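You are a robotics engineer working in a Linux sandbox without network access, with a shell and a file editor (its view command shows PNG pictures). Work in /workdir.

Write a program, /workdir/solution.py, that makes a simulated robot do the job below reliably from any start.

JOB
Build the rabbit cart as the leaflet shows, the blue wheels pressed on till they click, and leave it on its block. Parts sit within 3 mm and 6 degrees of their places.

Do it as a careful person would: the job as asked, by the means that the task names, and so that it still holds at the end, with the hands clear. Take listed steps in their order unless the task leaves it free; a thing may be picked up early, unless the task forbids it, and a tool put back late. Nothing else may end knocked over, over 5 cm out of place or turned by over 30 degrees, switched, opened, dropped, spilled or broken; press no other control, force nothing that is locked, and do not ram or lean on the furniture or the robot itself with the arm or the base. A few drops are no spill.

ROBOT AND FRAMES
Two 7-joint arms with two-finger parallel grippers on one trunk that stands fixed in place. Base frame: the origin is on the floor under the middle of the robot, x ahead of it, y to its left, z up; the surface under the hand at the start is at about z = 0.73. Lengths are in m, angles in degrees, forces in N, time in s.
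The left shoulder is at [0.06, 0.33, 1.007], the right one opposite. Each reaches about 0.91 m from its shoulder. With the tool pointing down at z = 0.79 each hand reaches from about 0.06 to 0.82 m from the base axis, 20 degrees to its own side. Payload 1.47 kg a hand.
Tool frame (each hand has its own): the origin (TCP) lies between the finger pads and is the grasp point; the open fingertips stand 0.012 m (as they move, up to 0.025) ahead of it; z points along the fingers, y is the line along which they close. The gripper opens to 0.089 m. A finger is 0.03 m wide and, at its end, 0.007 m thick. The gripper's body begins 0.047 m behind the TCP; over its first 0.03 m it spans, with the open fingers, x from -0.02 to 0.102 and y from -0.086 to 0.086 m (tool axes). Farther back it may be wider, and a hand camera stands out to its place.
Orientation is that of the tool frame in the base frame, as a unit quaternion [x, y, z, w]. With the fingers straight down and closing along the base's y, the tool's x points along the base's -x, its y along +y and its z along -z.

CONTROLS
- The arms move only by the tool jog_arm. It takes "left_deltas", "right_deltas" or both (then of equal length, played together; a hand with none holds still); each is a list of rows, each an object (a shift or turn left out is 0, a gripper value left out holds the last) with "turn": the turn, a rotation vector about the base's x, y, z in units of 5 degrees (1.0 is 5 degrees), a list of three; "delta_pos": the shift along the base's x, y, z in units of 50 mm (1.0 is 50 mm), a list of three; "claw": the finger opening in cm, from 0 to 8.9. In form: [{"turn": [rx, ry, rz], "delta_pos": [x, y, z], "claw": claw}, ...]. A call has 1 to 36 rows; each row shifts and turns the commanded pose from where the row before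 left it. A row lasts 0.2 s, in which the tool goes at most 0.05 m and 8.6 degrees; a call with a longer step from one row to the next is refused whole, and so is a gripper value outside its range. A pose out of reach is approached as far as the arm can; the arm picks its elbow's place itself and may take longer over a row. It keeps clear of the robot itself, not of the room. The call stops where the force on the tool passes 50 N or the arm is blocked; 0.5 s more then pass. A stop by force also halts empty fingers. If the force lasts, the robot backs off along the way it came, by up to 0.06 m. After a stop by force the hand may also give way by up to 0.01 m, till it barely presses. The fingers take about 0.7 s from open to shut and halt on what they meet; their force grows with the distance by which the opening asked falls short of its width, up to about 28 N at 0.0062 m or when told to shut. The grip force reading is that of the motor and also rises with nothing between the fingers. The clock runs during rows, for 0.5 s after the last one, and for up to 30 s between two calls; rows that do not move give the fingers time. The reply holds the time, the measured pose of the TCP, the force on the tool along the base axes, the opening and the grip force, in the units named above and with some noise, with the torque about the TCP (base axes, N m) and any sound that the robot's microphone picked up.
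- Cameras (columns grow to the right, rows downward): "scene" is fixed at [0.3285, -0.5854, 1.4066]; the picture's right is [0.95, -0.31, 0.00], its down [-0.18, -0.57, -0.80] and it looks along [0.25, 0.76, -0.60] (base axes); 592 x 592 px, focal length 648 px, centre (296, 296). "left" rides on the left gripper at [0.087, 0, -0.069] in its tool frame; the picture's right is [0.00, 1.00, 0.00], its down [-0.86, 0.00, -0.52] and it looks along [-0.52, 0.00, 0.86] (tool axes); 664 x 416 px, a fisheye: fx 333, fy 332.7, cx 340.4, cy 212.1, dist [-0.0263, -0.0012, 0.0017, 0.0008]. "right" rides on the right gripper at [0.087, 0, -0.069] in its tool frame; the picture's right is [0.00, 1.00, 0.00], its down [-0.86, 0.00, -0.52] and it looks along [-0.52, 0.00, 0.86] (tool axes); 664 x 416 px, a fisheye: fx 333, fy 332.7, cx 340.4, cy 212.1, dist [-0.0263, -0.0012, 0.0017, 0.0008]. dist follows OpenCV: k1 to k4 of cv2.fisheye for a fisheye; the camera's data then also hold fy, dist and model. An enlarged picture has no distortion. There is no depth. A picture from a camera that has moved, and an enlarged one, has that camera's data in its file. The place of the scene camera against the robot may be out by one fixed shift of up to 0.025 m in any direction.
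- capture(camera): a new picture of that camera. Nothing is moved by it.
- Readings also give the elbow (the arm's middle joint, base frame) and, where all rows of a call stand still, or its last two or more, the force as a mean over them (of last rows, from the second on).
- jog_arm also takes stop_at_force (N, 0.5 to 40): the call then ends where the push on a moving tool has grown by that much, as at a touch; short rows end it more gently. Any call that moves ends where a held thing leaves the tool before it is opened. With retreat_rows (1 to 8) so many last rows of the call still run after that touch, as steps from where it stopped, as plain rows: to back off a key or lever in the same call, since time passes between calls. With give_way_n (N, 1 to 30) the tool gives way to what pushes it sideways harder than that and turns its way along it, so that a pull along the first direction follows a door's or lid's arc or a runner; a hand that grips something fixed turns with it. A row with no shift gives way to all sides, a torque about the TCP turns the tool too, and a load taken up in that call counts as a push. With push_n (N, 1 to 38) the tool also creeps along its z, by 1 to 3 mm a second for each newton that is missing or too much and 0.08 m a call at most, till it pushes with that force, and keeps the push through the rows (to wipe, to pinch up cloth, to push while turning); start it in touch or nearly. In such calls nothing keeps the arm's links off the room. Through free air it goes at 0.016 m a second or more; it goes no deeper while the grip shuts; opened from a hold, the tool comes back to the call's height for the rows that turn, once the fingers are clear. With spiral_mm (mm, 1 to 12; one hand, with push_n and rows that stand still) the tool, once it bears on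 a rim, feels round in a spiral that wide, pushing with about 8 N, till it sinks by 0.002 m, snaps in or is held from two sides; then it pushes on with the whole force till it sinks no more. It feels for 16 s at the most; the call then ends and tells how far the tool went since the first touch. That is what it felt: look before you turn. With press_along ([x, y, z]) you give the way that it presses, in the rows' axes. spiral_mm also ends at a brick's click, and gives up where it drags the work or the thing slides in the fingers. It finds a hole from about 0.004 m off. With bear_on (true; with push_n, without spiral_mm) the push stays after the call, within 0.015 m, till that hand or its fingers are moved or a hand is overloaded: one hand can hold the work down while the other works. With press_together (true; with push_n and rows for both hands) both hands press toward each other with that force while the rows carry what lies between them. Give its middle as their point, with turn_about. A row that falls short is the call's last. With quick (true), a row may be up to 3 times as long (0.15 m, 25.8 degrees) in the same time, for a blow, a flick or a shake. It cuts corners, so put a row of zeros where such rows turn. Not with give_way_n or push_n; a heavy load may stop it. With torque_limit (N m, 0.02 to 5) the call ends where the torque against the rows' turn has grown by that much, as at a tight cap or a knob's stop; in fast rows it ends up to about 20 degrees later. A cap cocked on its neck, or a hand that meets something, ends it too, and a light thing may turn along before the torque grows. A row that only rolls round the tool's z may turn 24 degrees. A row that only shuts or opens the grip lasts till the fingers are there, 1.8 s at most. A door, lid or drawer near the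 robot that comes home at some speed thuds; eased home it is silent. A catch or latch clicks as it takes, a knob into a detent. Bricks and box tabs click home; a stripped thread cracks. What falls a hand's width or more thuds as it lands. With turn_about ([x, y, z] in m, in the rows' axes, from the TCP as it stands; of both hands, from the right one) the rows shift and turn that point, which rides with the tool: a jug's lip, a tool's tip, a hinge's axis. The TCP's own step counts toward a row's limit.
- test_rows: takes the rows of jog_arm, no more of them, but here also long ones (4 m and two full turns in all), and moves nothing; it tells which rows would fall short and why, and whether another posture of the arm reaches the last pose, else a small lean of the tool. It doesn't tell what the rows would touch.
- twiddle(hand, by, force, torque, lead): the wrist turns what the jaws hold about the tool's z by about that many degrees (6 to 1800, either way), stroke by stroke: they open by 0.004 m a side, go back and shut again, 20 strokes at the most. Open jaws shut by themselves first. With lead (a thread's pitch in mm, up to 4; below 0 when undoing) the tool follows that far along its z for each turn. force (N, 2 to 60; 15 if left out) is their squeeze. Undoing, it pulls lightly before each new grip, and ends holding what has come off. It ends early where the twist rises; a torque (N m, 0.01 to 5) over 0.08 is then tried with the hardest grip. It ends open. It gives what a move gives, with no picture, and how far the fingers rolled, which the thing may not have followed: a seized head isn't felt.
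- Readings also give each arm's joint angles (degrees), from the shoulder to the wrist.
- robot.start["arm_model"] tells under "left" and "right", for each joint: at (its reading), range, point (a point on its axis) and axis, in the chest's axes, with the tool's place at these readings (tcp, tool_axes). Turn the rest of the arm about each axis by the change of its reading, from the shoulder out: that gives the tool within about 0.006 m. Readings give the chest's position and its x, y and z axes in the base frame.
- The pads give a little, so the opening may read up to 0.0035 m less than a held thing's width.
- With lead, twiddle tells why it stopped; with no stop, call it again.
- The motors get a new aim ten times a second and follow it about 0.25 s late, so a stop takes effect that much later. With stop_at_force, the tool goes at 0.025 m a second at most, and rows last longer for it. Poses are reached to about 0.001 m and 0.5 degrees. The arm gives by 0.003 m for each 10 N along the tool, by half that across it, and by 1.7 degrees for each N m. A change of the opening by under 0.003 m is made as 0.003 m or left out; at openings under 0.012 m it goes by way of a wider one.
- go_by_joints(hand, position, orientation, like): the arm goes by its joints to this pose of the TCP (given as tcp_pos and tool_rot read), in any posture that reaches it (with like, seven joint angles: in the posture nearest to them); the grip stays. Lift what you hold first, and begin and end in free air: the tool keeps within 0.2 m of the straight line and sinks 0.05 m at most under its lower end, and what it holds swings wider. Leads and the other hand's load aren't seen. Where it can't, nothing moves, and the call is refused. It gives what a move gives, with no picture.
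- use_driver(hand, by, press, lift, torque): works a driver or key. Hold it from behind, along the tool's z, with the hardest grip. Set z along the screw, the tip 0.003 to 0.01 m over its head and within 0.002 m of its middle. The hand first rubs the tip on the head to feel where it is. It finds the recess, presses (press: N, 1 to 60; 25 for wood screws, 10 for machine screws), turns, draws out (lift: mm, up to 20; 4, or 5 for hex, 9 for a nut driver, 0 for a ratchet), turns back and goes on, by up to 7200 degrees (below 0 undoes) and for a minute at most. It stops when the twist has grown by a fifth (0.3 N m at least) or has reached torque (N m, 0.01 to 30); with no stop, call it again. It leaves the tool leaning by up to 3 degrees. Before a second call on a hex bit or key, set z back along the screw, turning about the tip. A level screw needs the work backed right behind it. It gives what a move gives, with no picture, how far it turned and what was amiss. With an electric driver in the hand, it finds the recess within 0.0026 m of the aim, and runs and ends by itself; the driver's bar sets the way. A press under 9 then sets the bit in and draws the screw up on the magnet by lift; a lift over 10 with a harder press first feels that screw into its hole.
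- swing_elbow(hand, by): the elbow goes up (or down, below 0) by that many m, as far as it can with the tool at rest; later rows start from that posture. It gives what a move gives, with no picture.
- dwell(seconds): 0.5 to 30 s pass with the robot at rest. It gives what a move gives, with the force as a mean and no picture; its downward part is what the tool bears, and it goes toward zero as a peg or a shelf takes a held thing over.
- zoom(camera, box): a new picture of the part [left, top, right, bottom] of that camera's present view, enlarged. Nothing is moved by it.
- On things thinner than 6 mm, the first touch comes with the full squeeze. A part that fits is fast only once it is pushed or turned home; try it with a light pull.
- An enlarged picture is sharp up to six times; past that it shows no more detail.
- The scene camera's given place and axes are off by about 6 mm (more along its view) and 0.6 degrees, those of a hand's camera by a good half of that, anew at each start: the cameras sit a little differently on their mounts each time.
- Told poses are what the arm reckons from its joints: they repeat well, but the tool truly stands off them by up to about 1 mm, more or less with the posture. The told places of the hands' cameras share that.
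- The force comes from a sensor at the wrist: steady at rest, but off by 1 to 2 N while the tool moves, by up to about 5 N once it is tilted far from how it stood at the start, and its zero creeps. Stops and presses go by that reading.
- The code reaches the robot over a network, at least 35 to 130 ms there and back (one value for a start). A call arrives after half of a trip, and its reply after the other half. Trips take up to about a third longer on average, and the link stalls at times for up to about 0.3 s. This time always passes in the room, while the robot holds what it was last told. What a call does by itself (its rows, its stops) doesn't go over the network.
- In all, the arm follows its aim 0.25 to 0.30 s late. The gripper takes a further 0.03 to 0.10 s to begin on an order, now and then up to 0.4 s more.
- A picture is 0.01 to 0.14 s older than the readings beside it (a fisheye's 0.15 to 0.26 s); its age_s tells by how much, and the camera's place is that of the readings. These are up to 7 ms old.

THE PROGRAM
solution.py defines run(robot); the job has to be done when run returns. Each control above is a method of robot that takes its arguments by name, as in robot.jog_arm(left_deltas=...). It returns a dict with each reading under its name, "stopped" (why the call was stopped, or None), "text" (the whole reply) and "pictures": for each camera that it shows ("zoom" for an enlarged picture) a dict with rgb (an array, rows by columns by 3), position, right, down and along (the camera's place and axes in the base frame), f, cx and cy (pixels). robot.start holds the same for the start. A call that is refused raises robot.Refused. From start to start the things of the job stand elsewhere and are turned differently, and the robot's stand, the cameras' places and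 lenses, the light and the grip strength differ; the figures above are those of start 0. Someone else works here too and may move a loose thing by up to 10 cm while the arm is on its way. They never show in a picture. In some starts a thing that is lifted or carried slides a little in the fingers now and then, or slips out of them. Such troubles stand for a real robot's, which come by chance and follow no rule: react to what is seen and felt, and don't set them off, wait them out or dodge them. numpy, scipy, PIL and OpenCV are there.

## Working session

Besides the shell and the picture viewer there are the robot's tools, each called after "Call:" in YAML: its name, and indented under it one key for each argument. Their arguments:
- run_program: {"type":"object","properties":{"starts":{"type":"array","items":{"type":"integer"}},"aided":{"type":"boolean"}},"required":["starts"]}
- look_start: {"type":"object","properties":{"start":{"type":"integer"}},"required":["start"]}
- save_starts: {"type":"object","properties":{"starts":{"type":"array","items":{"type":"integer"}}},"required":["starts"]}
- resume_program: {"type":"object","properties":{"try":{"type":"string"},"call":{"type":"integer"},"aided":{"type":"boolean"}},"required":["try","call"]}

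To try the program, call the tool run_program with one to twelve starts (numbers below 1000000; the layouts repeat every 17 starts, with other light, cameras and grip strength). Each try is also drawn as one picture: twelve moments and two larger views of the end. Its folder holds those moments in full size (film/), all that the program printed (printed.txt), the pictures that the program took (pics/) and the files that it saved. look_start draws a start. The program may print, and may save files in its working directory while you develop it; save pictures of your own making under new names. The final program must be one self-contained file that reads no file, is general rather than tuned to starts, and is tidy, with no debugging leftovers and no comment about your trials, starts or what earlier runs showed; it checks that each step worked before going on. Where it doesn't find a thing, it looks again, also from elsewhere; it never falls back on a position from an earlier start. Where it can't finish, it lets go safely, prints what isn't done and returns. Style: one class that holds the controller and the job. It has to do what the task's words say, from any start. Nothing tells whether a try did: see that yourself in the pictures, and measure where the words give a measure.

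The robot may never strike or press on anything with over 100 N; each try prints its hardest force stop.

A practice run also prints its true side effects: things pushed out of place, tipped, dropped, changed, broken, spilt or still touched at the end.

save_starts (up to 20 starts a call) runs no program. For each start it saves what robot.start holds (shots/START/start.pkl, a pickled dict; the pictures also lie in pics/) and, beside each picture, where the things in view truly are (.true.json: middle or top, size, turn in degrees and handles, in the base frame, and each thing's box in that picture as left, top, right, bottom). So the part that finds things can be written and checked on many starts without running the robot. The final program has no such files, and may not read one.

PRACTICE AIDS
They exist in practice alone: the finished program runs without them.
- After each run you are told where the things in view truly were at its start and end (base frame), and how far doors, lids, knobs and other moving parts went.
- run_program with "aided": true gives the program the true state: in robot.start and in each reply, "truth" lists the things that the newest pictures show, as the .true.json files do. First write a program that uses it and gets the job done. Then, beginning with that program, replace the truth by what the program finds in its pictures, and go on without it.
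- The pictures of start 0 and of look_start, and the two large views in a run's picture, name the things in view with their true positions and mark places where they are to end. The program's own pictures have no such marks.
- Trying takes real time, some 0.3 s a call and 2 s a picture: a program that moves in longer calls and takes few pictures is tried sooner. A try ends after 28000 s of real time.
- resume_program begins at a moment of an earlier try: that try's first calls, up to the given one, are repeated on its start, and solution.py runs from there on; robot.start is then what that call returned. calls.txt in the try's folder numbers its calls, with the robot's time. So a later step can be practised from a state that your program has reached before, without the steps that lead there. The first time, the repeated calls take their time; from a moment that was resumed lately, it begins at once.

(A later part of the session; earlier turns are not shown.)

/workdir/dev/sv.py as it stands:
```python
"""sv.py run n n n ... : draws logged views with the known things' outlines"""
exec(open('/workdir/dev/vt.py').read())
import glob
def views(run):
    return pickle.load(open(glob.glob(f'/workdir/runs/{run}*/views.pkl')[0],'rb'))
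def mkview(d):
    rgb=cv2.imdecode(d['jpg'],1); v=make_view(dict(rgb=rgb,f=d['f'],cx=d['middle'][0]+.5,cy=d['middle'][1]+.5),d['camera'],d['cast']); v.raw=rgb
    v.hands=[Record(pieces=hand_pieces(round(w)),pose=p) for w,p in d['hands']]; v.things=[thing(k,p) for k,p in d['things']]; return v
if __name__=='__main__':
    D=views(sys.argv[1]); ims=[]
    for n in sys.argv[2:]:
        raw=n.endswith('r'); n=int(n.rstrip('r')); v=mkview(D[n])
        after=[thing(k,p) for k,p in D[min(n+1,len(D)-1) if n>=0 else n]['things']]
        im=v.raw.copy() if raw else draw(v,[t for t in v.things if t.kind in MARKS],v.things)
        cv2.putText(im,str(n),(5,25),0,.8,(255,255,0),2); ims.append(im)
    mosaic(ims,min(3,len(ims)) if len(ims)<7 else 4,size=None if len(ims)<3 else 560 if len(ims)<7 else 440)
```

Call:
run_program:
  starts: [4,5,7,9,11,12,13,14,15,16,19,27]

```text
start 4: the program ran to its end; ended at 499 s after 366 calls; force stops 0; side effects: none; picture: runs/023_start4/film.png
truly, at the start (base frame, m): red wheel axle middle [0.56, 0.255, 0.775], turned 90.0 degrees; wooden carrot middle [0.65, -0.19, 0.787], turned -90.0 degrees; red wheel axle middle [0.56, 0.11, 0.775], turned 90.0 degrees; wooden carrot middle [0.725, -0.19, 0.787], turned -90.0 degrees; rabbit driver middle [0.561, -0.145, 0.796], turned -90.0 degrees; blue wheel middle [0.56, -0.011, 0.775], turned -64.0 degrees; blue wheel middle [0.56, -0.076, 0.775], turned -64.0 degrees; cart body middle [0.71, 0.05, 0.798], turned -90.0 degrees; cart board middle [0.665, 0.05, 0.757], turned -90.0 degrees
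truly, at the end (base frame, m): red wheel axle middle [0.665, 0.05, 0.78], turned -173.0 degrees; wooden carrot middle [0.748, 0.035, 0.833], turned -80.0 degrees; red wheel axle middle [0.755, 0.051, 0.78], turned -172.0 degrees; wooden carrot middle [0.748, 0.065, 0.833], turned -100.0 degrees; rabbit driver middle [0.681, 0.05, 0.846], turned -90.0 degrees; blue wheel middle [0.756, 0.005, 0.78], turned 1.0 degrees; blue wheel middle [0.666, 0.004, 0.78], turned 1.0 degrees; cart body middle [0.71, 0.05, 0.798], turned -90.0 degrees; cart board middle [0.665, 0.05, 0.757], turned -90.0 degrees
The rabbit cart is built.
clock 498.5 cpu 85 wall 959 looks 99

start 5: the program ran to its end; ended at 476 s after 335 calls; force stops 0; side effects: none; picture: runs/023_start5/film.png
truly, at the start (base frame, m): red wheel axle middle [0.51, 0.205, 0.775], turned 90.0 degrees; wooden carrot middle [0.6, -0.24, 0.787], turned -90.0 degrees; red wheel axle middle [0.51, 0.06, 0.775], turned 90.0 degrees; wooden carrot middle [0.675, -0.24, 0.787], turned -90.0 degrees; rabbit driver middle [0.511, -0.195, 0.796], turned -90.0 degrees; blue wheel middle [0.51, -0.061, 0.775], turned -64.0 degrees; blue wheel middle [0.51, -0.126, 0.775], turned -64.0 degrees
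truly, at the end (base frame, m): red wheel axle middle [0.614, 0.001, 0.78], turned -174.0 degrees; wooden carrot middle [0.698, -0.016, 0.833], turned -80.0 degrees; red wheel axle middle [0.705, 0.001, 0.78], turned -178.0 degrees; wooden carrot middle [0.697, 0.015, 0.833], turned -90.0 degrees; rabbit driver middle [0.631, 0.0, 0.846], turned -90.0 degrees; blue wheel middle [0.705, -0.045, 0.78], turned 0.0 degrees; blue wheel middle [0.614, -0.045, 0.78], turned 0.0 degrees; cart body middle [0.66, 0.0, 0.798], turned -90.0 degrees; cart board middle [0.615, 0.0, 0.757], turned -90.0 degrees
The rabbit cart is built.
clock 475.6 cpu 78 wall 899 looks 84

start 7: the program ran to its end; ended at 501 s after 354 calls; force stops 0; side effects: none; picture: runs/023_start7/film.png
truly, at the start (base frame, m): red wheel axle middle [0.51, 0.155, 0.775], turned 90.0 degrees; wooden carrot middle [0.6, -0.29, 0.787], turned -90.0 degrees; red wheel axle middle [0.51, 0.01, 0.775], turned 90.0 degrees; wooden carrot middle [0.675, -0.29, 0.787], turned -90.0 degrees; rabbit driver middle [0.511, -0.245, 0.796], turned -90.0 degrees; blue wheel middle [0.51, -0.111, 0.775], turned -64.0 degrees; blue wheel middle [0.51, -0.176, 0.775], turned -64.0 degrees
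truly, at the end (base frame, m): red wheel axle middle [0.616, -0.048, 0.78], turned -177.0 degrees; wooden carrot middle [0.699, -0.036, 0.833], turned -90.0 degrees; red wheel axle middle [0.706, -0.049, 0.78], turned -177.0 degrees; wooden carrot middle [0.699, -0.066, 0.833], turned -90.0 degrees; rabbit driver middle [0.632, -0.049, 0.846], turned -90.0 degrees; blue wheel middle [0.706, -0.095, 0.78], turned 0.0 degrees; blue wheel middle [0.616, -0.094, 0.78], turned 0.0 degrees; cart body middle [0.661, -0.05, 0.798], turned -91.0 degrees; cart board middle [0.615, -0.05, 0.757], turned -90.0 degrees
The rabbit cart is built.
clock 500.8 cpu 82 wall 930 looks 87

start 9: the program ran to its end; ended at 467 s after 345 calls; force stops 0; side effects: none; picture: runs/023_start9/film.png
truly, at the start (base frame, m): red wheel axle middle [0.41, 0.205, 0.775], turned 90.0 degrees; wooden carrot middle [0.5, -0.24, 0.787], turned -90.0 degrees; red wheel axle middle [0.41, 0.06, 0.775], turned 90.0 degrees; wooden carrot middle [0.575, -0.24, 0.787], turned -90.0 degrees; rabbit driver middle [0.411, -0.195, 0.796], turned -90.0 degrees; blue wheel middle [0.41, -0.061, 0.775], turned -64.0 degrees; blue wheel middle [0.41, -0.126, 0.775], turned -64.0 degrees; cart body middle [0.56, 0.0, 0.798], turned -90.0 degrees; cart board middle [0.515, 0.0, 0.757], turned -90.0 degrees
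truly, at the end (base frame, m): red wheel axle middle [0.515, 0.002, 0.78], turned -168.0 degrees; wooden carrot middle [0.598, -0.015, 0.833], turned -90.0 degrees; red wheel axle middle [0.605, 0.002, 0.78], turned -172.0 degrees; wooden carrot middle [0.598, 0.015, 0.833], turned -100.0 degrees; rabbit driver middle [0.531, -0.001, 0.846], turned -90.0 degrees; blue wheel middle [0.605, -0.044, 0.78], turned 0.0 degrees; blue wheel middle [0.516, -0.044, 0.78], turned 1.0 degrees; cart body middle [0.56, 0.0, 0.798], turned -90.0 degrees; cart board middle [0.515, 0.0, 0.757], turned -90.0 degrees
The rabbit cart is built.
clock 466.7 cpu 80 wall 906 looks 90

start 11: the program ran to its end; ended at 640 s after 460 calls; force stops 0; side effects: none; picture: runs/023_start11/film.png
truly, at the start (base frame, m): red wheel axle middle [0.41, 0.155, 0.775], turned 90.0 degrees; wooden carrot middle [0.5, -0.29, 0.787], turned -90.0 degrees; red wheel axle middle [0.41, 0.01, 0.775], turned 90.0 degrees; wooden carrot middle [0.575, -0.29, 0.787], turned -90.0 degrees; rabbit driver middle [0.411, -0.245, 0.796], turned -90.0 degrees; blue wheel middle [0.41, -0.111, 0.775], turned -64.0 degrees; blue wheel middle [0.41, -0.176, 0.775], turned -64.0 degrees; cart body middle [0.56, -0.05, 0.798], turned -90.0 degrees; cart board middle [0.515, -0.05, 0.757], turned -90.0 degrees
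truly, at the end (base frame, m): red wheel axle middle [0.517, -0.049, 0.78], turned -176.0 degrees; wooden carrot middle [0.6, -0.034, 0.833], turned -100.0 degrees; red wheel axle middle [0.607, -0.048, 0.78], turned -175.0 degrees; wooden carrot middle [0.6, -0.064, 0.833], turned -80.0 degrees; rabbit driver middle [0.533, -0.05, 0.846], turned -89.0 degrees; blue wheel middle [0.607, -0.094, 0.78], turned -180.0 degrees; blue wheel middle [0.517, -0.095, 0.78], turned -180.0 degrees; cart body middle [0.562, -0.05, 0.798], turned -89.0 degrees; cart board middle [0.515, -0.05, 0.757], turned -90.0 degrees
Mishap: the rabbit does not go in.
The rabbit cart is built.
clock 639.8 cpu 141 wall 1218 looks 141

start 12: the program did not end by itself; ended at 47 s after 34 calls; force stops 0; side effects: none; picture: runs/023_start12/film.png
truly, at the start (base frame, m): red wheel axle middle [0.51, 0.255, 0.775], turned 90.0 degrees; wooden carrot middle [0.6, -0.19, 0.787], turned -90.0 degrees; red wheel axle middle [0.51, 0.11, 0.775], turned 90.0 degrees; wooden carrot middle [0.675, -0.19, 0.787], turned -90.0 degrees; rabbit driver middle [0.511, -0.145, 0.796], turned -90.0 degrees; blue wheel middle [0.51, -0.011, 0.775], turned -64.0 degrees; blue wheel middle [0.51, -0.076, 0.775], turned -64.0 degrees; cart body middle [0.66, 0.05, 0.798], turned -90.0 degrees; cart board middle [0.615, 0.05, 0.757], turned -90.0 degrees
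truly, at the end (base frame, m): red wheel axle middle [0.51, 0.255, 0.775], turned 90.0 degrees; wooden carrot middle [0.6, -0.19, 0.787], turned -90.0 degrees; red wheel axle middle [0.51, 0.11, 0.775], turned 90.0 degrees; wooden carrot middle [0.675, -0.19, 0.787], turned -90.0 degrees; rabbit driver middle [0.511, -0.145, 0.796], turned -90.0 degrees; blue wheel middle [0.51, -0.011, 0.775], turned -64.0 degrees; blue wheel middle [0.51, -0.076, 0.775], turned -64.0 degrees; cart body middle [0.66, 0.05, 0.798], turned -90.0 degrees; cart board middle [0.615, 0.05, 0.757], turned -90.0 degrees; cart leaflet middle [0.926, 0.132, 0.863], turned -97.0 degrees

start 13: the program ran to its end; ended at 460 s after 336 calls; force stops 0; side effects: none; picture: runs/023_start13/film.png
truly, at the start (base frame, m): red wheel axle middle [0.46, 0.205, 0.775], turned 90.0 degrees; wooden carrot middle [0.55, -0.24, 0.787], turned -90.0 degrees; red wheel axle middle [0.46, 0.06, 0.775], turned 90.0 degrees; wooden carrot middle [0.625, -0.24, 0.787], turned -90.0 degrees; rabbit driver middle [0.461, -0.195, 0.796], turned -90.0 degrees; blue wheel middle [0.46, -0.061, 0.775], turned -64.0 degrees; blue wheel middle [0.46, -0.126, 0.775], turned -64.0 degrees; cart body middle [0.61, 0.0, 0.798], turned -90.0 degrees; cart board middle [0.565, 0.0, 0.757], turned -90.0 degrees
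truly, at the end (base frame, m): red wheel axle middle [0.564, 0.001, 0.78], turned -178.0 degrees; wooden carrot middle [0.648, -0.016, 0.833], turned -91.0 degrees; red wheel axle middle [0.655, 0.002, 0.78], turned -171.0 degrees; wooden carrot middle [0.648, 0.015, 0.833], turned -90.0 degrees; rabbit driver middle [0.581, 0.0, 0.846], turned -91.0 degrees; blue wheel middle [0.655, -0.044, 0.78], turned 1.0 degrees; blue wheel middle [0.564, -0.045, 0.78], turned 180.0 degrees; cart body middle [0.61, 0.0, 0.798], turned -90.0 degrees; cart board middle [0.565, 0.0, 0.757], turned -90.0 degrees
The rabbit cart is built.
clock 459.6 cpu 77 wall 836 looks 85

start 14: the program ran to its end; ended at 486 s after 347 calls; force stops 0; side effects: none; picture: runs/023_start14/film.png
truly, at the start (base frame, m): red wheel axle middle [0.46, 0.155, 0.775], turned 90.0 degrees; wooden carrot middle [0.55, -0.29, 0.787], turned -90.0 degrees; red wheel axle middle [0.46, 0.01, 0.775], turned 90.0 degrees; wooden carrot middle [0.625, -0.29, 0.787], turned -90.0 degrees; rabbit driver middle [0.461, -0.245, 0.796], turned -90.0 degrees; blue wheel middle [0.46, -0.111, 0.775], turned -64.0 degrees; blue wheel middle [0.46, -0.176, 0.775], turned -64.0 degrees; cart body middle [0.61, -0.05, 0.798], turned -90.0 degrees; cart board middle [0.565, -0.05, 0.757], turned -90.0 degrees
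truly, at the end (base frame, m): red wheel axle middle [0.564, -0.049, 0.78], turned 179.0 degrees; wooden carrot middle [0.647, -0.065, 0.833], turned -90.0 degrees; red wheel axle middle [0.654, -0.049, 0.78], turned -177.0 degrees; wooden carrot middle [0.647, -0.035, 0.833], turned -90.0 degrees; rabbit driver middle [0.58, -0.049, 0.846], turned -90.0 degrees; blue wheel middle [0.654, -0.095, 0.78], turned -180.0 degrees; blue wheel middle [0.564, -0.095, 0.78], turned 179.0 degrees; cart body middle [0.609, -0.05, 0.798], turned -90.0 degrees; cart board middle [0.565, -0.05, 0.757], turned -90.0 degrees
The rabbit cart is built.
clock 486.4 cpu 81 wall 908 looks 89

start 15: the program ran to its end; ended at 512 s after 380 calls; force stops 0; side effects: none; picture: runs/023_start15/film.png
truly, at the start (base frame, m): red wheel axle middle [0.41, 0.205, 0.775], turned 90.0 degrees; wooden carrot middle [0.5, -0.24, 0.787], turned -90.0 degrees; red wheel axle middle [0.41, 0.06, 0.775], turned 90.0 degrees; wooden carrot middle [0.575, -0.24, 0.787], turned -90.0 degrees; rabbit driver middle [0.411, -0.195, 0.796], turned -90.0 degrees; blue wheel middle [0.41, -0.061, 0.775], turned -64.0 degrees; blue wheel middle [0.41, -0.126, 0.775], turned -64.0 degrees; cart body middle [0.56, 0.0, 0.798], turned -90.0 degrees; cart board middle [0.515, 0.0, 0.757], turned -90.0 degrees
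truly, at the end (base frame, m): red wheel axle middle [0.515, 0.002, 0.78], turned -176.0 degrees; wooden carrot middle [0.598, 0.016, 0.833], turned -90.0 degrees; red wheel axle middle [0.605, 0.001, 0.78], turned -176.0 degrees; wooden carrot middle [0.599, -0.015, 0.833], turned -90.0 degrees; rabbit driver middle [0.531, 0.001, 0.846], turned -90.0 degrees; blue wheel middle [0.605, -0.045, 0.78], turned 0.0 degrees; blue wheel middle [0.515, -0.044, 0.78], turned 0.0 degrees; cart body middle [0.56, 0.001, 0.798], turned -90.0 degrees; cart board middle [0.515, 0.0, 0.757], turned -90.0 degrees
The rabbit cart is built.
clock 512.1 cpu 96 wall 989 looks 112

start 16: the program ran to its end; ended at 1029 s after 673 calls; force stops 0; side effects: none; picture: runs/023_start16/film.png
truly, at the start (base frame, m): red wheel axle middle [0.46, 0.255, 0.775], turned 90.0 degrees; wooden carrot middle [0.55, -0.19, 0.787], turned -90.0 degrees; red wheel axle middle [0.46, 0.11, 0.775], turned 90.0 degrees; wooden carrot middle [0.625, -0.19, 0.787], turned -90.0 degrees; rabbit driver middle [0.461, -0.145, 0.796], turned -90.0 degrees; blue wheel middle [0.46, -0.011, 0.775], turned -64.0 degrees; blue wheel middle [0.46, -0.076, 0.775], turned -64.0 degrees; cart body middle [0.61, 0.05, 0.798], turned -90.0 degrees; cart board middle [0.565, 0.05, 0.757], turned -90.0 degrees
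truly, at the end (base frame, m): red wheel axle middle [0.56, 0.235, 0.776], turned -37.0 degrees; wooden carrot middle [0.55, -0.19, 0.787], turned -90.0 degrees; red wheel axle middle [0.65, 0.235, 0.776], turned -8.0 degrees; wooden carrot middle [0.625, -0.19, 0.787], turned -90.0 degrees; rabbit driver middle [0.511, -0.024, 0.757], turned -2.0 degrees; blue wheel middle [0.649, 0.189, 0.776], turned -178.0 degrees; blue wheel middle [0.56, 0.189, 0.776], turned -178.0 degrees; cart body middle [0.605, 0.232, 0.792], turned -90.0 degrees; cart board middle [0.565, 0.05, 0.757], turned -90.0 degrees
Mishap: the body is not where it was expected.
Mishap: the body does not go in.
Mishap: the body does not go in.
Mishap: the body does not go in.
Mishap: the body does not go in.
Not done: the body on its block, the rabbit, the first carrot, the second carrot.
clock 1029.0 cpu 291 wall 1937 looks 252

start 19: the program ran to its end; ended at 748 s after 769 calls; force stops 0; side effects: none; picture: runs/023_start19/film.png
truly, at the start (base frame, m): red wheel axle middle [0.61, 0.205, 0.775], turned 90.0 degrees; wooden carrot middle [0.7, -0.24, 0.787], turned -90.0 degrees; red wheel axle middle [0.61, 0.06, 0.775], turned 90.0 degrees; wooden carrot middle [0.775, -0.24, 0.787], turned -90.0 degrees; rabbit driver middle [0.611, -0.195, 0.796], turned -90.0 degrees; blue wheel middle [0.61, -0.061, 0.775], turned -64.0 degrees; blue wheel middle [0.61, -0.126, 0.775], turned -64.0 degrees; cart body middle [0.76, 0.0, 0.798], turned -90.0 degrees; cart board middle [0.715, 0.0, 0.757], turned -90.0 degrees
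truly, at the end (base frame, m): red wheel axle middle [0.805, 0.001, 0.78], turned -1.0 degrees; wooden carrot middle [0.798, -0.014, 0.833], turned -80.0 degrees; red wheel axle middle [0.715, 0.002, 0.78], turned 180.0 degrees; wooden carrot middle [0.798, 0.015, 0.833], turned -110.0 degrees; rabbit driver middle [0.731, 0.001, 0.846], turned -90.0 degrees; blue wheel middle [0.804, -0.045, 0.78], turned -1.0 degrees; blue wheel middle [0.715, -0.044, 0.78], turned 0.0 degrees; cart body middle [0.76, 0.001, 0.798], turned -90.0 degrees; cart board middle [0.715, 0.0, 0.757], turned -90.0 degrees
Mishap: the body is not where it was expected.
Mishap: the body is not where it was expected.
Mishap: the body is not where it was expected.
The rabbit cart is built.
clock 747.6 cpu 137 wall 1362 looks 125

start 27: the program ran to its end; ended at 467 s after 346 calls; force stops 0; side effects: none; picture: runs/023_start27/film.png
truly, at the start (base frame, m): red wheel axle middle [0.41, 0.105, 0.775], turned 90.0 degrees; wooden carrot middle [0.5, -0.34, 0.787], turned -90.0 degrees; red wheel axle middle [0.41, -0.04, 0.775], turned 90.0 degrees; wooden carrot middle [0.575, -0.34, 0.787], turned -90.0 degrees; rabbit driver middle [0.411, -0.295, 0.796], turned -90.0 degrees; blue wheel middle [0.41, -0.161, 0.775], turned -64.0 degrees; blue wheel middle [0.41, -0.226, 0.775], turned -64.0 degrees; cart body middle [0.56, -0.1, 0.798], turned -90.0 degrees; cart board middle [0.515, -0.1, 0.757], turned -90.0 degrees
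truly, at the end (base frame, m): red wheel axle middle [0.516, -0.098, 0.78], turned -171.0 degrees; wooden carrot middle [0.6, -0.114, 0.833], turned -80.0 degrees; red wheel axle middle [0.606, -0.098, 0.78], turned -177.0 degrees; wooden carrot middle [0.599, -0.084, 0.833], turned -100.0 degrees; rabbit driver middle [0.532, -0.1, 0.846], turned -89.0 degrees; blue wheel middle [0.607, -0.144, 0.78], turned -179.0 degrees; blue wheel middle [0.516, -0.144, 0.78], turned 179.0 degrees; cart body middle [0.561, -0.1, 0.798], turned -89.0 degrees; cart board middle [0.515, -0.1, 0.757], turned -90.0 degrees; cart leaflet middle [0.839, 0.002, 0.863], turned -80.0 degrees
The rabbit cart is built.
clock 466.5 cpu 81 wall 881 looks 91
```

```bash
cd /workdir; ls -la runs/023_start12; tail -5 runs/023_start12/log.txt | cut -c1-200; cat runs/023_start12/printed.txt | tail; tail -4 runs/023_start12/calls.txt | cut -c1-300; free -m
```

```text
total 1120
drwxr-xr-x  4 agent agent    4096 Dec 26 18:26 .
drwxr-xr-x 60 agent agent    4096 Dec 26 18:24 ..
-rw-r--r--  1 agent agent     606 Jan  1  1970 calls.txt
drwxr-xr-x  2 agent agent    4096 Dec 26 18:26 film
-rw-r--r--  1 agent agent 1039654 Jan  1  1970 film.png
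-rw-r--r--  1 agent agent    2427 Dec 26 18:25 log.txt
drwxr-xr-x  2 agent agent    4096 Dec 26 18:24 pics
-rw-r--r--  1 agent agent       0 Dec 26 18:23 printed.txt
-rw-r--r--  1 agent agent   79936 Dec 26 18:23 solution.py
  47.2  search body  body [45.3  0.1 -0.2] z[-0.1  0.  57.3] x[57.3 -0.   0.1] 3.9s
  47.2  search axle  axle [-104.8  104.2   25.6] z[ -0.  -57.3  -0. ] x 3.0s
  47.2  search axle  axle [-104.8  249.2   25.6] z[ -0.  -57.3  -0.2] x 3.1s
  47.2  search wheel  wheel [-104.7  -60.9   25.5] z[ 0.3 57.3  0.2] x 3.1s
  47.2  search wheel  wheel [-104.8 -125.8   25.5] z[ 0.  57.3  0.1] x 3.1s
31 44.0 s jog_arm
32 44.0 s zoom
33 46.5 s jog_arm
34 47.2 s go_by_joints
               total        used        free      shared  buff/cache   available
Mem:            3984         361        3431          13         420        3623
Swap:              0           0           0
```

```bash
cd /workdir && cat > dev/ev.sh <<'E'
#!/bin/bash
# events of a run
grep -nE "search|!!|HEARD|fit_part|mount_wheel|lay_better|DROP|passed its limit" /workdir/runs/$1/log.txt | cut -c1-150 | tail -n +${2:-9}
E
chmod +x dev/ev.sh; dev/ev.sh 023_start16 | head -40; echo; dev/ev.sh 023_start19; grep -B6 "!! .*body is not" runs/023_start19/log.txt | grep -E "fit|look" | cut -c1-150
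```

```text
55:  45.1 fit_part the rear axle
106: 111.6 fit_part the front axle
164: 155.1 mount_wheel the rear blue wheel
242: 225.9   HEARD snap
261: 238.9 mount_wheel the front blue wheel
337: 304.7   HEARD snap
356: 317.7 fit_part the rabbit
378: 346.2    search rabbit near rabbit [ 3.8  0.1 82.4] z[ 5.9 -0.4 57. ] x[57.  -0.  -5.9] 4.4s
381: 346.2    !! watch_entry the body is not where it was expected
382: 346.2   !! insert the body is not where it was expected
383: 346.2  !! fit_part the body is not where it was expected
387: 354.9     !! travel the rabbit slipped out of the fingers
388: 354.9    !! set_down the rabbit slipped out of the fingers
389: 354.9   !! put_aside the rabbit slipped out of the fingers
420: 390.7  search body  None 5.8s
421: 390.7  search axle  None 4.2s
422: 390.7  search wheel  wheel [ 2.3 39.9 54. ] z[ 16.4  48.9 -25. ] x 4.2s
423: 390.7  search wheel  wheel [90.2 15.7 53.7] z[ 14.5  50.4 -23.1] x 4.1s
424: 390.7  search rabbit  rabbit [ -7.7 -76.6   4. ] z[-56.9   1.9   6.7] x[ 2.6 56.9  6. ] 5.5s
437: 453.8  search body  body [56.6 64.   8.3] z[ 4.6 16.2 54.8] x[ 55.1 -15.8   0. ] 18.1s
438: 453.8  search axle  axle [ 27.5 125.5  25.9] z[-15.5 -52.5  16.8] x 14.7s
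439: 453.8  search axle  axle [113.7 101.   25.9] z[-14.6 -52.8  16.8] x 13.5s
449: 453.8 fit_part the body on its block
604: 571.1   !! insert the body does not go in
605: 571.1  !! fit_part the body does not go in
654: 619.5 fit_part the body on its block
810: 709.6   !! insert the body does not go in
811: 709.6  !! fit_part the body does not go in
858: 756.4 fit_part the body on its block
1015: 853.0   !! insert the body does not go in
1016: 853.0  !! fit_part the body does not go in
1056: 900.9  search wheel  wheel [ 44.5 156.8  25.8] z[ 0.6 57.3 -0.2] x 5.1s
1066: 900.9 fit_part the body on its block
1228:1000.5   !! insert the body does not go in
1229:1000.5  !! fit_part the body does not go in

55:  55.2 fit_part the rear axle
120: 116.8     !! watch_entry the body is not where it was expected
121: 116.8    !! line_up the body is not where it was expected
122: 116.8   !! insert the body is not where it was expected
123: 116.8  !! fit_part the body is not where it was expected
156: 150.3  search axle  axle [ 60.  213.3  26.7] z[-11.9 -54.2 -14.2] x 3.4s
166: 150.3 fit_part the rear axle
243: 187.0     !! watch_entry the body is not where it was expected
244: 187.0    !! line_up the body is not where it was expected
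245: 187.0   !! insert the body is not where it was expected
246: 187.0  !! fit_part the body is not where it was expected
288: 220.5 fit_part the rear axle
367: 255.0     !! watch_entry the body is not where it was expected
368: 255.0    !! line_up the body is not where it was expected
369: 255.0   !! insert the body is not where it was expected
370: 255.0  !! fit_part the body is not where it was expected
412: 288.5 fit_part the rear axle
519: 338.7 fit_part the front axle
588: 382.8 mount_wheel the rear blue wheel
728: 476.5   HEARD snap
747: 489.2 mount_wheel the front blue wheel
822: 558.2   HEARD snap
841: 571.0 fit_part the rabbit
930: 642.4 fit_part the first carrot
980: 682.9 fit_part the second carrot
 116.8     look#11 left f295 located [-0.1 -0.1 -0.1]
 116.8     fit axle agree 0.96/228 d [0.1 0.2 0.2] [ 0.  -0.   0.1]
 116.8     fit body agree 0.87/23 d [ 0.2 -0.2 -0. ] [-0.3 -0.3  0. ]
 116.8  !! fit_part the body is not where it was expected
 187.0     look#19 left f293 located [-0.1  0.1 -0. ]
 187.0     fit axle agree 0.98/230 d [ 0.   0.  -0.1] [-0.1 -0.   0.1]
 187.0     fit body agree 0.92/25 d [ 0.2  0.1 -0.1] [-0.  -0.4 -0.2]
 187.0  !! fit_part the body is not where it was expected
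 255.0     look#27 left f297 located [ 0.1 -0.3 -0. ]
 255.0     fit axle agree 0.98/234 d [-0.1  0.2  0.2] [ 0.  0. -0.]
 255.0     fit body agree 0.96/26 d [ 0.2  0.3 -0. ] [ 0.2 -0.4  0.1]
 255.0  !! fit_part the body is not where it was expected
```

```bash
cd /workdir && dmesg 2>/dev/null | tail -3; cat /sys/fs/cgroup/memory.events 2>/dev/null; sed -n 356,392p runs/023_start16/log.txt | cut -c1-200; python dev/sv.py 023_start16 $(sed -n 356,392p runs/023_start16/log.txt | grep -o "look#[0-9]*" | cut -c6- | sed 's/$/r/')
```

```text
 317.7 fit_part the rabbit
 320.8  =travel left [ 15.4 160.1 110. ](h-90 l-60,-0) e [ 0.  -0.1  0.3] [0.3 0.1 0.1] F [ 0.1 -0.6 -0.2]  0.0s
 320.8  choose the rabbit
 320.8   =plan rabbit plan rabbit (5, -1, 200) cost 0.1 pad [-17.7   0.   57.5] tool [-107.9 -194.8   59.9] (h-0 l0,-20) -> (h0 l0,-20) 0.1s
 320.8  pick plan rabbit (5, -1, 200) cost 0.1 pad [-17.7   0.   57.5] tool [-107.9 -194.8   59.9] (h-0 l0,-20) -> (h0 l0,-20)
 322.4   =claw right 24 24.099999999999998 0.0s
 331.1    =feel True e [0.1 0.5 0.3] [ 0.1  0.1 -0.1] F [0.  0.  0.1]  0.0s
 331.1   =travel right [-107.9 -194.8  104.9](h-0 l0,-20) e [0.1 0.5 0.3] [ 0.1  0.1 -0.1] F [0.  0.  0.1]  0.1s
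 331.1   look#47 right f531 located [-1.2 -0.8  0.3]
 331.1   fit rabbit agree 0.71/212 d [-0.  -0.4  0.1] [-0.4 -0.1  0.5]
 331.1   fit rabbit agree 0.71/213 d [-0.2 -0.4  0.7] [-0.4  0.4  0.5]
 336.1   =feel True e [ 0.1  0.5 -0.1] [-0.2 -0.1 -0.1] F [-0.  -0.4  0.1]  0.0s
 336.1   =settle e [ 0.1  0.5 -0.1] [-0.2 -0.1 -0.1] F [-0.  -0.4  0.1]  0.0s
 337.4   =claw right 0 5.3 0.0s
 337.4  insert the rabbit ('left', 'right')
 337.4   lift
 346.2    =settle e [-0.3 -0.2 -0.1] [-0.1  0.1 -0.1] F [ 0.4 -0.  -0.1]  0.0s
 346.2   =travel right [ 12.6  -0.7 159.7](h-0 l0,-21) e [-0.3 -0.2 -0.1] [-0.1  0.1 -0.1] F [ 0.4 -0.  -0.1]  0.1s
 346.2    look#48 left f546 located [ 0.  -0.1  0.6]
 346.2    look#49 right f358 located [ 0.1  0.4 -0.1]
 346.2    fit rabbit agree 0.14/266 d [ 0.7 -0.1 -0.3] [-0.1 -0.7 -0.2]
 346.2    fit rabbit agree 0.15/213 d [-5.1 -0.4 -0.1] [-0.5  0.6 -0.4]
 346.2    search rabbit near rabbit [ 3.8  0.1 82.4] z[ 5.9 -0.4 57. ] x[57.  -0.  -5.9] 4.4s
 346.2    fit body agree 0.03/876 d [ 0.3  0.4 -0.3] [-0.1 -0.5 -1.6]
 346.2    fit body agree 0.06/1071 d [-4.2 19.2  3.5] [  9.4   3.4 -10.9]
 346.2    !! watch_entry the body is not where it was expected
 346.2   !! insert the body is not where it was expected
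 346.2  !! fit_part the body is not where it was expected
 346.2 make_safe
 346.2  put_aside
 346.2   set_down [  14.3 -139.6    0.9](h171 l-13,-174)
 354.9     !! travel the rabbit slipped out of the fingers
 354.9    !! set_down the rabbit slipped out of the fingers
 354.9   !! put_aside the rabbit slipped out of the fingers
 354.9  park left
 357.6   =travel left [-50. 330. 180.](h-90 l-50,-0) e [ 0.2 -0.4  0.3] [-0.1  0.1  0.2] F [-0.1 -0.7 -0.5]  0.0s
 359.7   =claw left 14 13.899999999999999 0.0s
```

View /workdir/pics/m1.png

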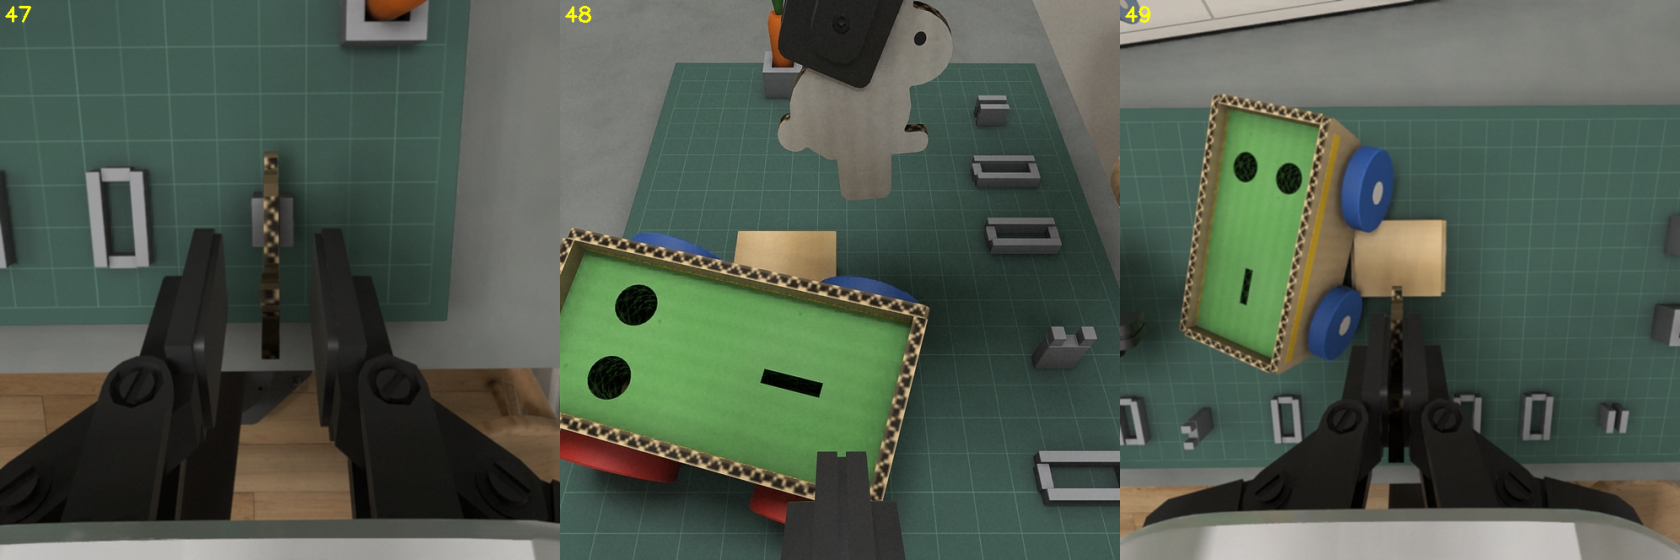

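```bash
cd /workdir && sed -n 440,520p runs/023_start16/log.txt | grep -v "look#" | cut -c1-210
```

```text
 453.8 =survey 
        carrot [  60.  -239.6   -0.3] z[ 0.1 -0.  57.3] x 
        carrot [ -15.3 -239.3   -0.5] z[ 0.4 -0.6 57.3] x 
        wheel [ 2.3 39.9 54. ] z[ 16.4  48.9 -25. ] x 
        wheel [90.2 15.7 53.7] z[ 14.5  50.4 -23.1] x 
        rabbit [ -7.7 -76.6   4. ] z[-56.9   1.9   6.7] x[ 2.6 56.9  6. ] 
        body [56.6 64.   8.3] z[ 4.6 16.2 54.8] x[ 55.1 -15.8   0. ] 
        axle [ 27.5 125.5  25.9] z[-15.5 -52.5  16.8] x 
        axle [113.7 101.   25.9] z[-14.6 -52.8  16.8] x 77.7s
 453.8 fit_part the body on its block
 486.5  =travel right [  15.4 -159.9  110. ](h90 l60,-0) e [ 0.   0.2 -0.1] [ 0.1  0.2 -0.2] F [0.9 0.1 1.4]  0.0s
 486.5  choose the body on its block
 486.5   =plan body plan body (73.5, -1, 190) cost 3.8 pad [-13.1   0.   70.2] tool [63.  83.9 76.5] (h-14 l-19,-5) -> (h0 l0,-10) 0.1s
 486.5  pick plan body (73.5, -1, 190) cost 3.8 pad [-13.1   0.   70.2] tool [63.  83.9 76.5] (h-14 l-19,-5) -> (h0 l0,-10)
 488.4   =claw left 88 87.4 0.0s
 492.9   =travel left [ 63.   83.9 121.5](h-14 l-19,-5) e [ 0.7 -0.7 -0.3] [-0.1  0.1  0. ] F [-0.8  0.  -0.3]  0.1s
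 492.9   fit body agree 0.95/891 d [ 0.3 -0.   0.2] [-0.1 -0.1  0.1]
 497.8   =feel True e [-1.   0.3  0.6] [-0.1  0.1  0. ] F [-1.   0.1 -0.4]  0.0s
 499.0   =settle e [ 0.3 -0.3 -0.1] [-0.1  0.1  0. ] F [-0.6  0.  -0.5]  0.0s
 500.5   =claw left 0 72.3 0.0s
 500.5  insert the body on its block ('left', 'right')
 500.5   lift
 505.2   =travel left [ 46.5   0.2 110.2](h-0 l0,-10) e [0.3 0.3 0.7] [ 0.  -0.5  0.1] F [-1.3  0.  -1.4]  0.0s
 505.2    fit body agree 0.66/1352 d [-0.5 -1.  -1.7] [-0.8  0.2 -0.1]
 505.2    fit body agree 0.65/1356 d [-0.5 -1.1 -1.7] [-0.9  0.2 -0.1]
 505.2   =watch_entry {'gap': 36.89, 'miss': 0.76, 'angle': 0.83} grip [-14.3   1.2  72.6] [ 10.1  -0.9 -56.4] body [46.2  0.1 36.9] z[-0.3  0.8 57.3] x[57.3  0.   0.3] 1.6s
 509.1    =feel True e [ 0.1  0.2 -0.9] [-0.2  0.1 -0.1] F [-1.1 -0.1 -1.6]  0.0s
 509.1    =settle e [ 0.1  0.2 -0.9] [-0.2  0.1 -0.1] F [-1.1 -0.1 -1.6]  0.0s
 509.1     fit body agree 0.65/1267 d [ 0.5 -0.2  0.2] [-0.2 -0.1  0.1]
 509.1     fit body agree 0.65/1266 d [ 0.5 -0.2  0.2] [-0.2 -0.1  0.1]
 509.1    =watch_entry {'gap': 16.93, 'miss': 0.16, 'angle': 0.42} grip [-13.8   1.4  72.4] [ 10.   -1.1 -56.4] body [45.6 -0.1 16.9] z[ 0.1  0.4 57.3] x[57.3  0.  -0.1] 1.6s
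 509.1   =line_up 18 {'gap': 16.93, 'miss': 0.16, 'angle': 0.42} 1.6s
 512.0    stopped: stopped in row 3 (left hand): the force on the tool changed by as much as was asked; the c
 512.0   =feel False e [ 0.3 -0.6  3.9] [-0.1  0.1 -0. ] F [-1.4 -0.8 -1.6] STOP 0.0s
 512.0    fit body agree 0.65/1222 d [-0.3 -0.1  0.1] [-0.1 -0.1 -0. ]
 512.0    fit body agree 0.65/1222 d [-0.3 -0.1  0.1] [-0.1 -0.1  0. ]
 512.0   =watch_entry {'gap': 13.0, 'miss': 0.83, 'angle': 0.61} grip [-14.    1.5  72.3] [  9.9  -1.2 -56.4] body [45.7 -0.9 13. ] z[ 0.1  0.6 57.3] x[57.3  0.  -0.1] 1.5s
 515.1    fit body agree 0.64/1243 d [-0.1  0.1 -0.4] [ 0.   0.1 -0. ]
 515.1    fit body agree 0.64/1243 d [-0.1  0.1 -0.4] [ 0.   0.1 -0. ]
 515.1   =watch_entry {'gap': 18.19, 'miss': 0.93, 'angle': 0.48} grip [-14.2   1.4  72.6] [ 10.   -1.2 -56.4] body [46.3  0.2 18.2] z[ 0.   0.5 57.3] x[57.3  0.  -0. ] 1.5s
 518.1    =feel True e [-0.4 -0.6  0.4] [-0.  -0.1  0.1] F [-1.4  0.2 -1.7]  0.0s
 519.4    =settle e [-0.3 -0.6 -0. ] [0.6 0.2 0.1] F [-1.2  0.1 -1.6]  0.0s
 519.4     fit body agree 0.64/1249 d [ 0.2  0.  -0.1] [ 0.  -0.1 -0.1]
 519.4     fit body agree 0.64/1250 d [ 0.2  0.1 -0.1] [ 0.  -0.1 -0.1]
 519.4    =watch_entry {'gap': 18.18, 'miss': 0.98, 'angle': 0.59} grip [-14.1   1.4  72.7] [  9.9  -1.2 -56.4] body [45.1  1.2 18.2] z[ 0.2 -0.6 57.3] x[57.3  0.  -0.2] 1.6s
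 519.4   =line_up 18 {'gap': 18.18, 'miss': 0.98, 'angle': 0.59} 1.6s
 522.5    stopped: stopped in row 4 (left hand): the force on the tool changed by as much as was asked; the c
 522.5   =feel False e [-0.1 -0.1  5.1] [-0.  -0.1 -0. ] F [-0.9  0.  -0.1] STOP 0.0s
 522.5    fit body agree 0.64/1220 d [ 0.2 -0.3  0.2] [-0.1  0.  -0. ]
 522.5    fit body agree 0.64/1221 d [ 0.2 -0.3  0.2] [-0.2  0.  -0. ]
 522.5   =watch_entry {'gap': 14.16, 'miss': 0.61, 'angle': 0.41} grip [-13.9   1.7  72.6] [  9.9  -1.3 -56.4] body [45.2  0.8 14.2] z[ 0.1 -0.4 57.3] x[57.3  0.  -0.1] 1.2s
 525.1    fit body agree 0.63/1282 d [ 0.2  0.2 -0.3] [ 0.1 -0.   0.1]
 525.1    fit body agree 0.63/1282 d [ 0.2  0.2 -0.3] [ 0.2 -0.   0.1]
 525.1   =watch_entry {'gap': 17.78, 'miss': 0.84, 'angle': 0.6} grip [-13.7   1.5  72.9] [  9.9  -1.2 -56.4] body [45.1  1.1 17.8] z[ 0.2 -0.6 57.3] x[57.3  0.  -0.2] 1.6s
 528.1    =feel True e [-0.4  0.4  0.3] [ 0.1 -0.1  0.1] F [-1.1  0.4 -1.6]  0.0s
 528.1    =settle e [-0.4  0.4  0.3] [ 0.1 -0.1  0.1] F [-1.1  0.4 -1.6]  0.0s
 528.1     fit body agree 0.64/1244 d [-0.4 -0.2  0.3] [-0.1  0.  -0.1]
 528.1     fit body agree 0.65/1244 d [-0.4 -0.2  0.3] [-0.2  0.  -0.1]
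 528.1    =watch_entry {'gap': 18.32, 'miss': 0.71, 'angle': 0.14} grip [-14.    1.7  72.5] [  9.9  -1.3 -56.4] body [45.1 -0.6 18.3] z[-0.1  0.1 57.3] x[57.3  0.   0.1] 1.5s
 528.1   =line_up 18 {'gap': 18.32, 'miss': 0.71, 'angle': 0.14} 1.5s
 531.3    stopped: stopped in row 4 (left hand): the force on the tool changed by as much as was asked; the c
 531.3   =feel False e [ 0.2 -0.4  3.7] [-0.1  0.  -0. ] F [-1.3 -0.4 -1.7] STOP 0.0s
```

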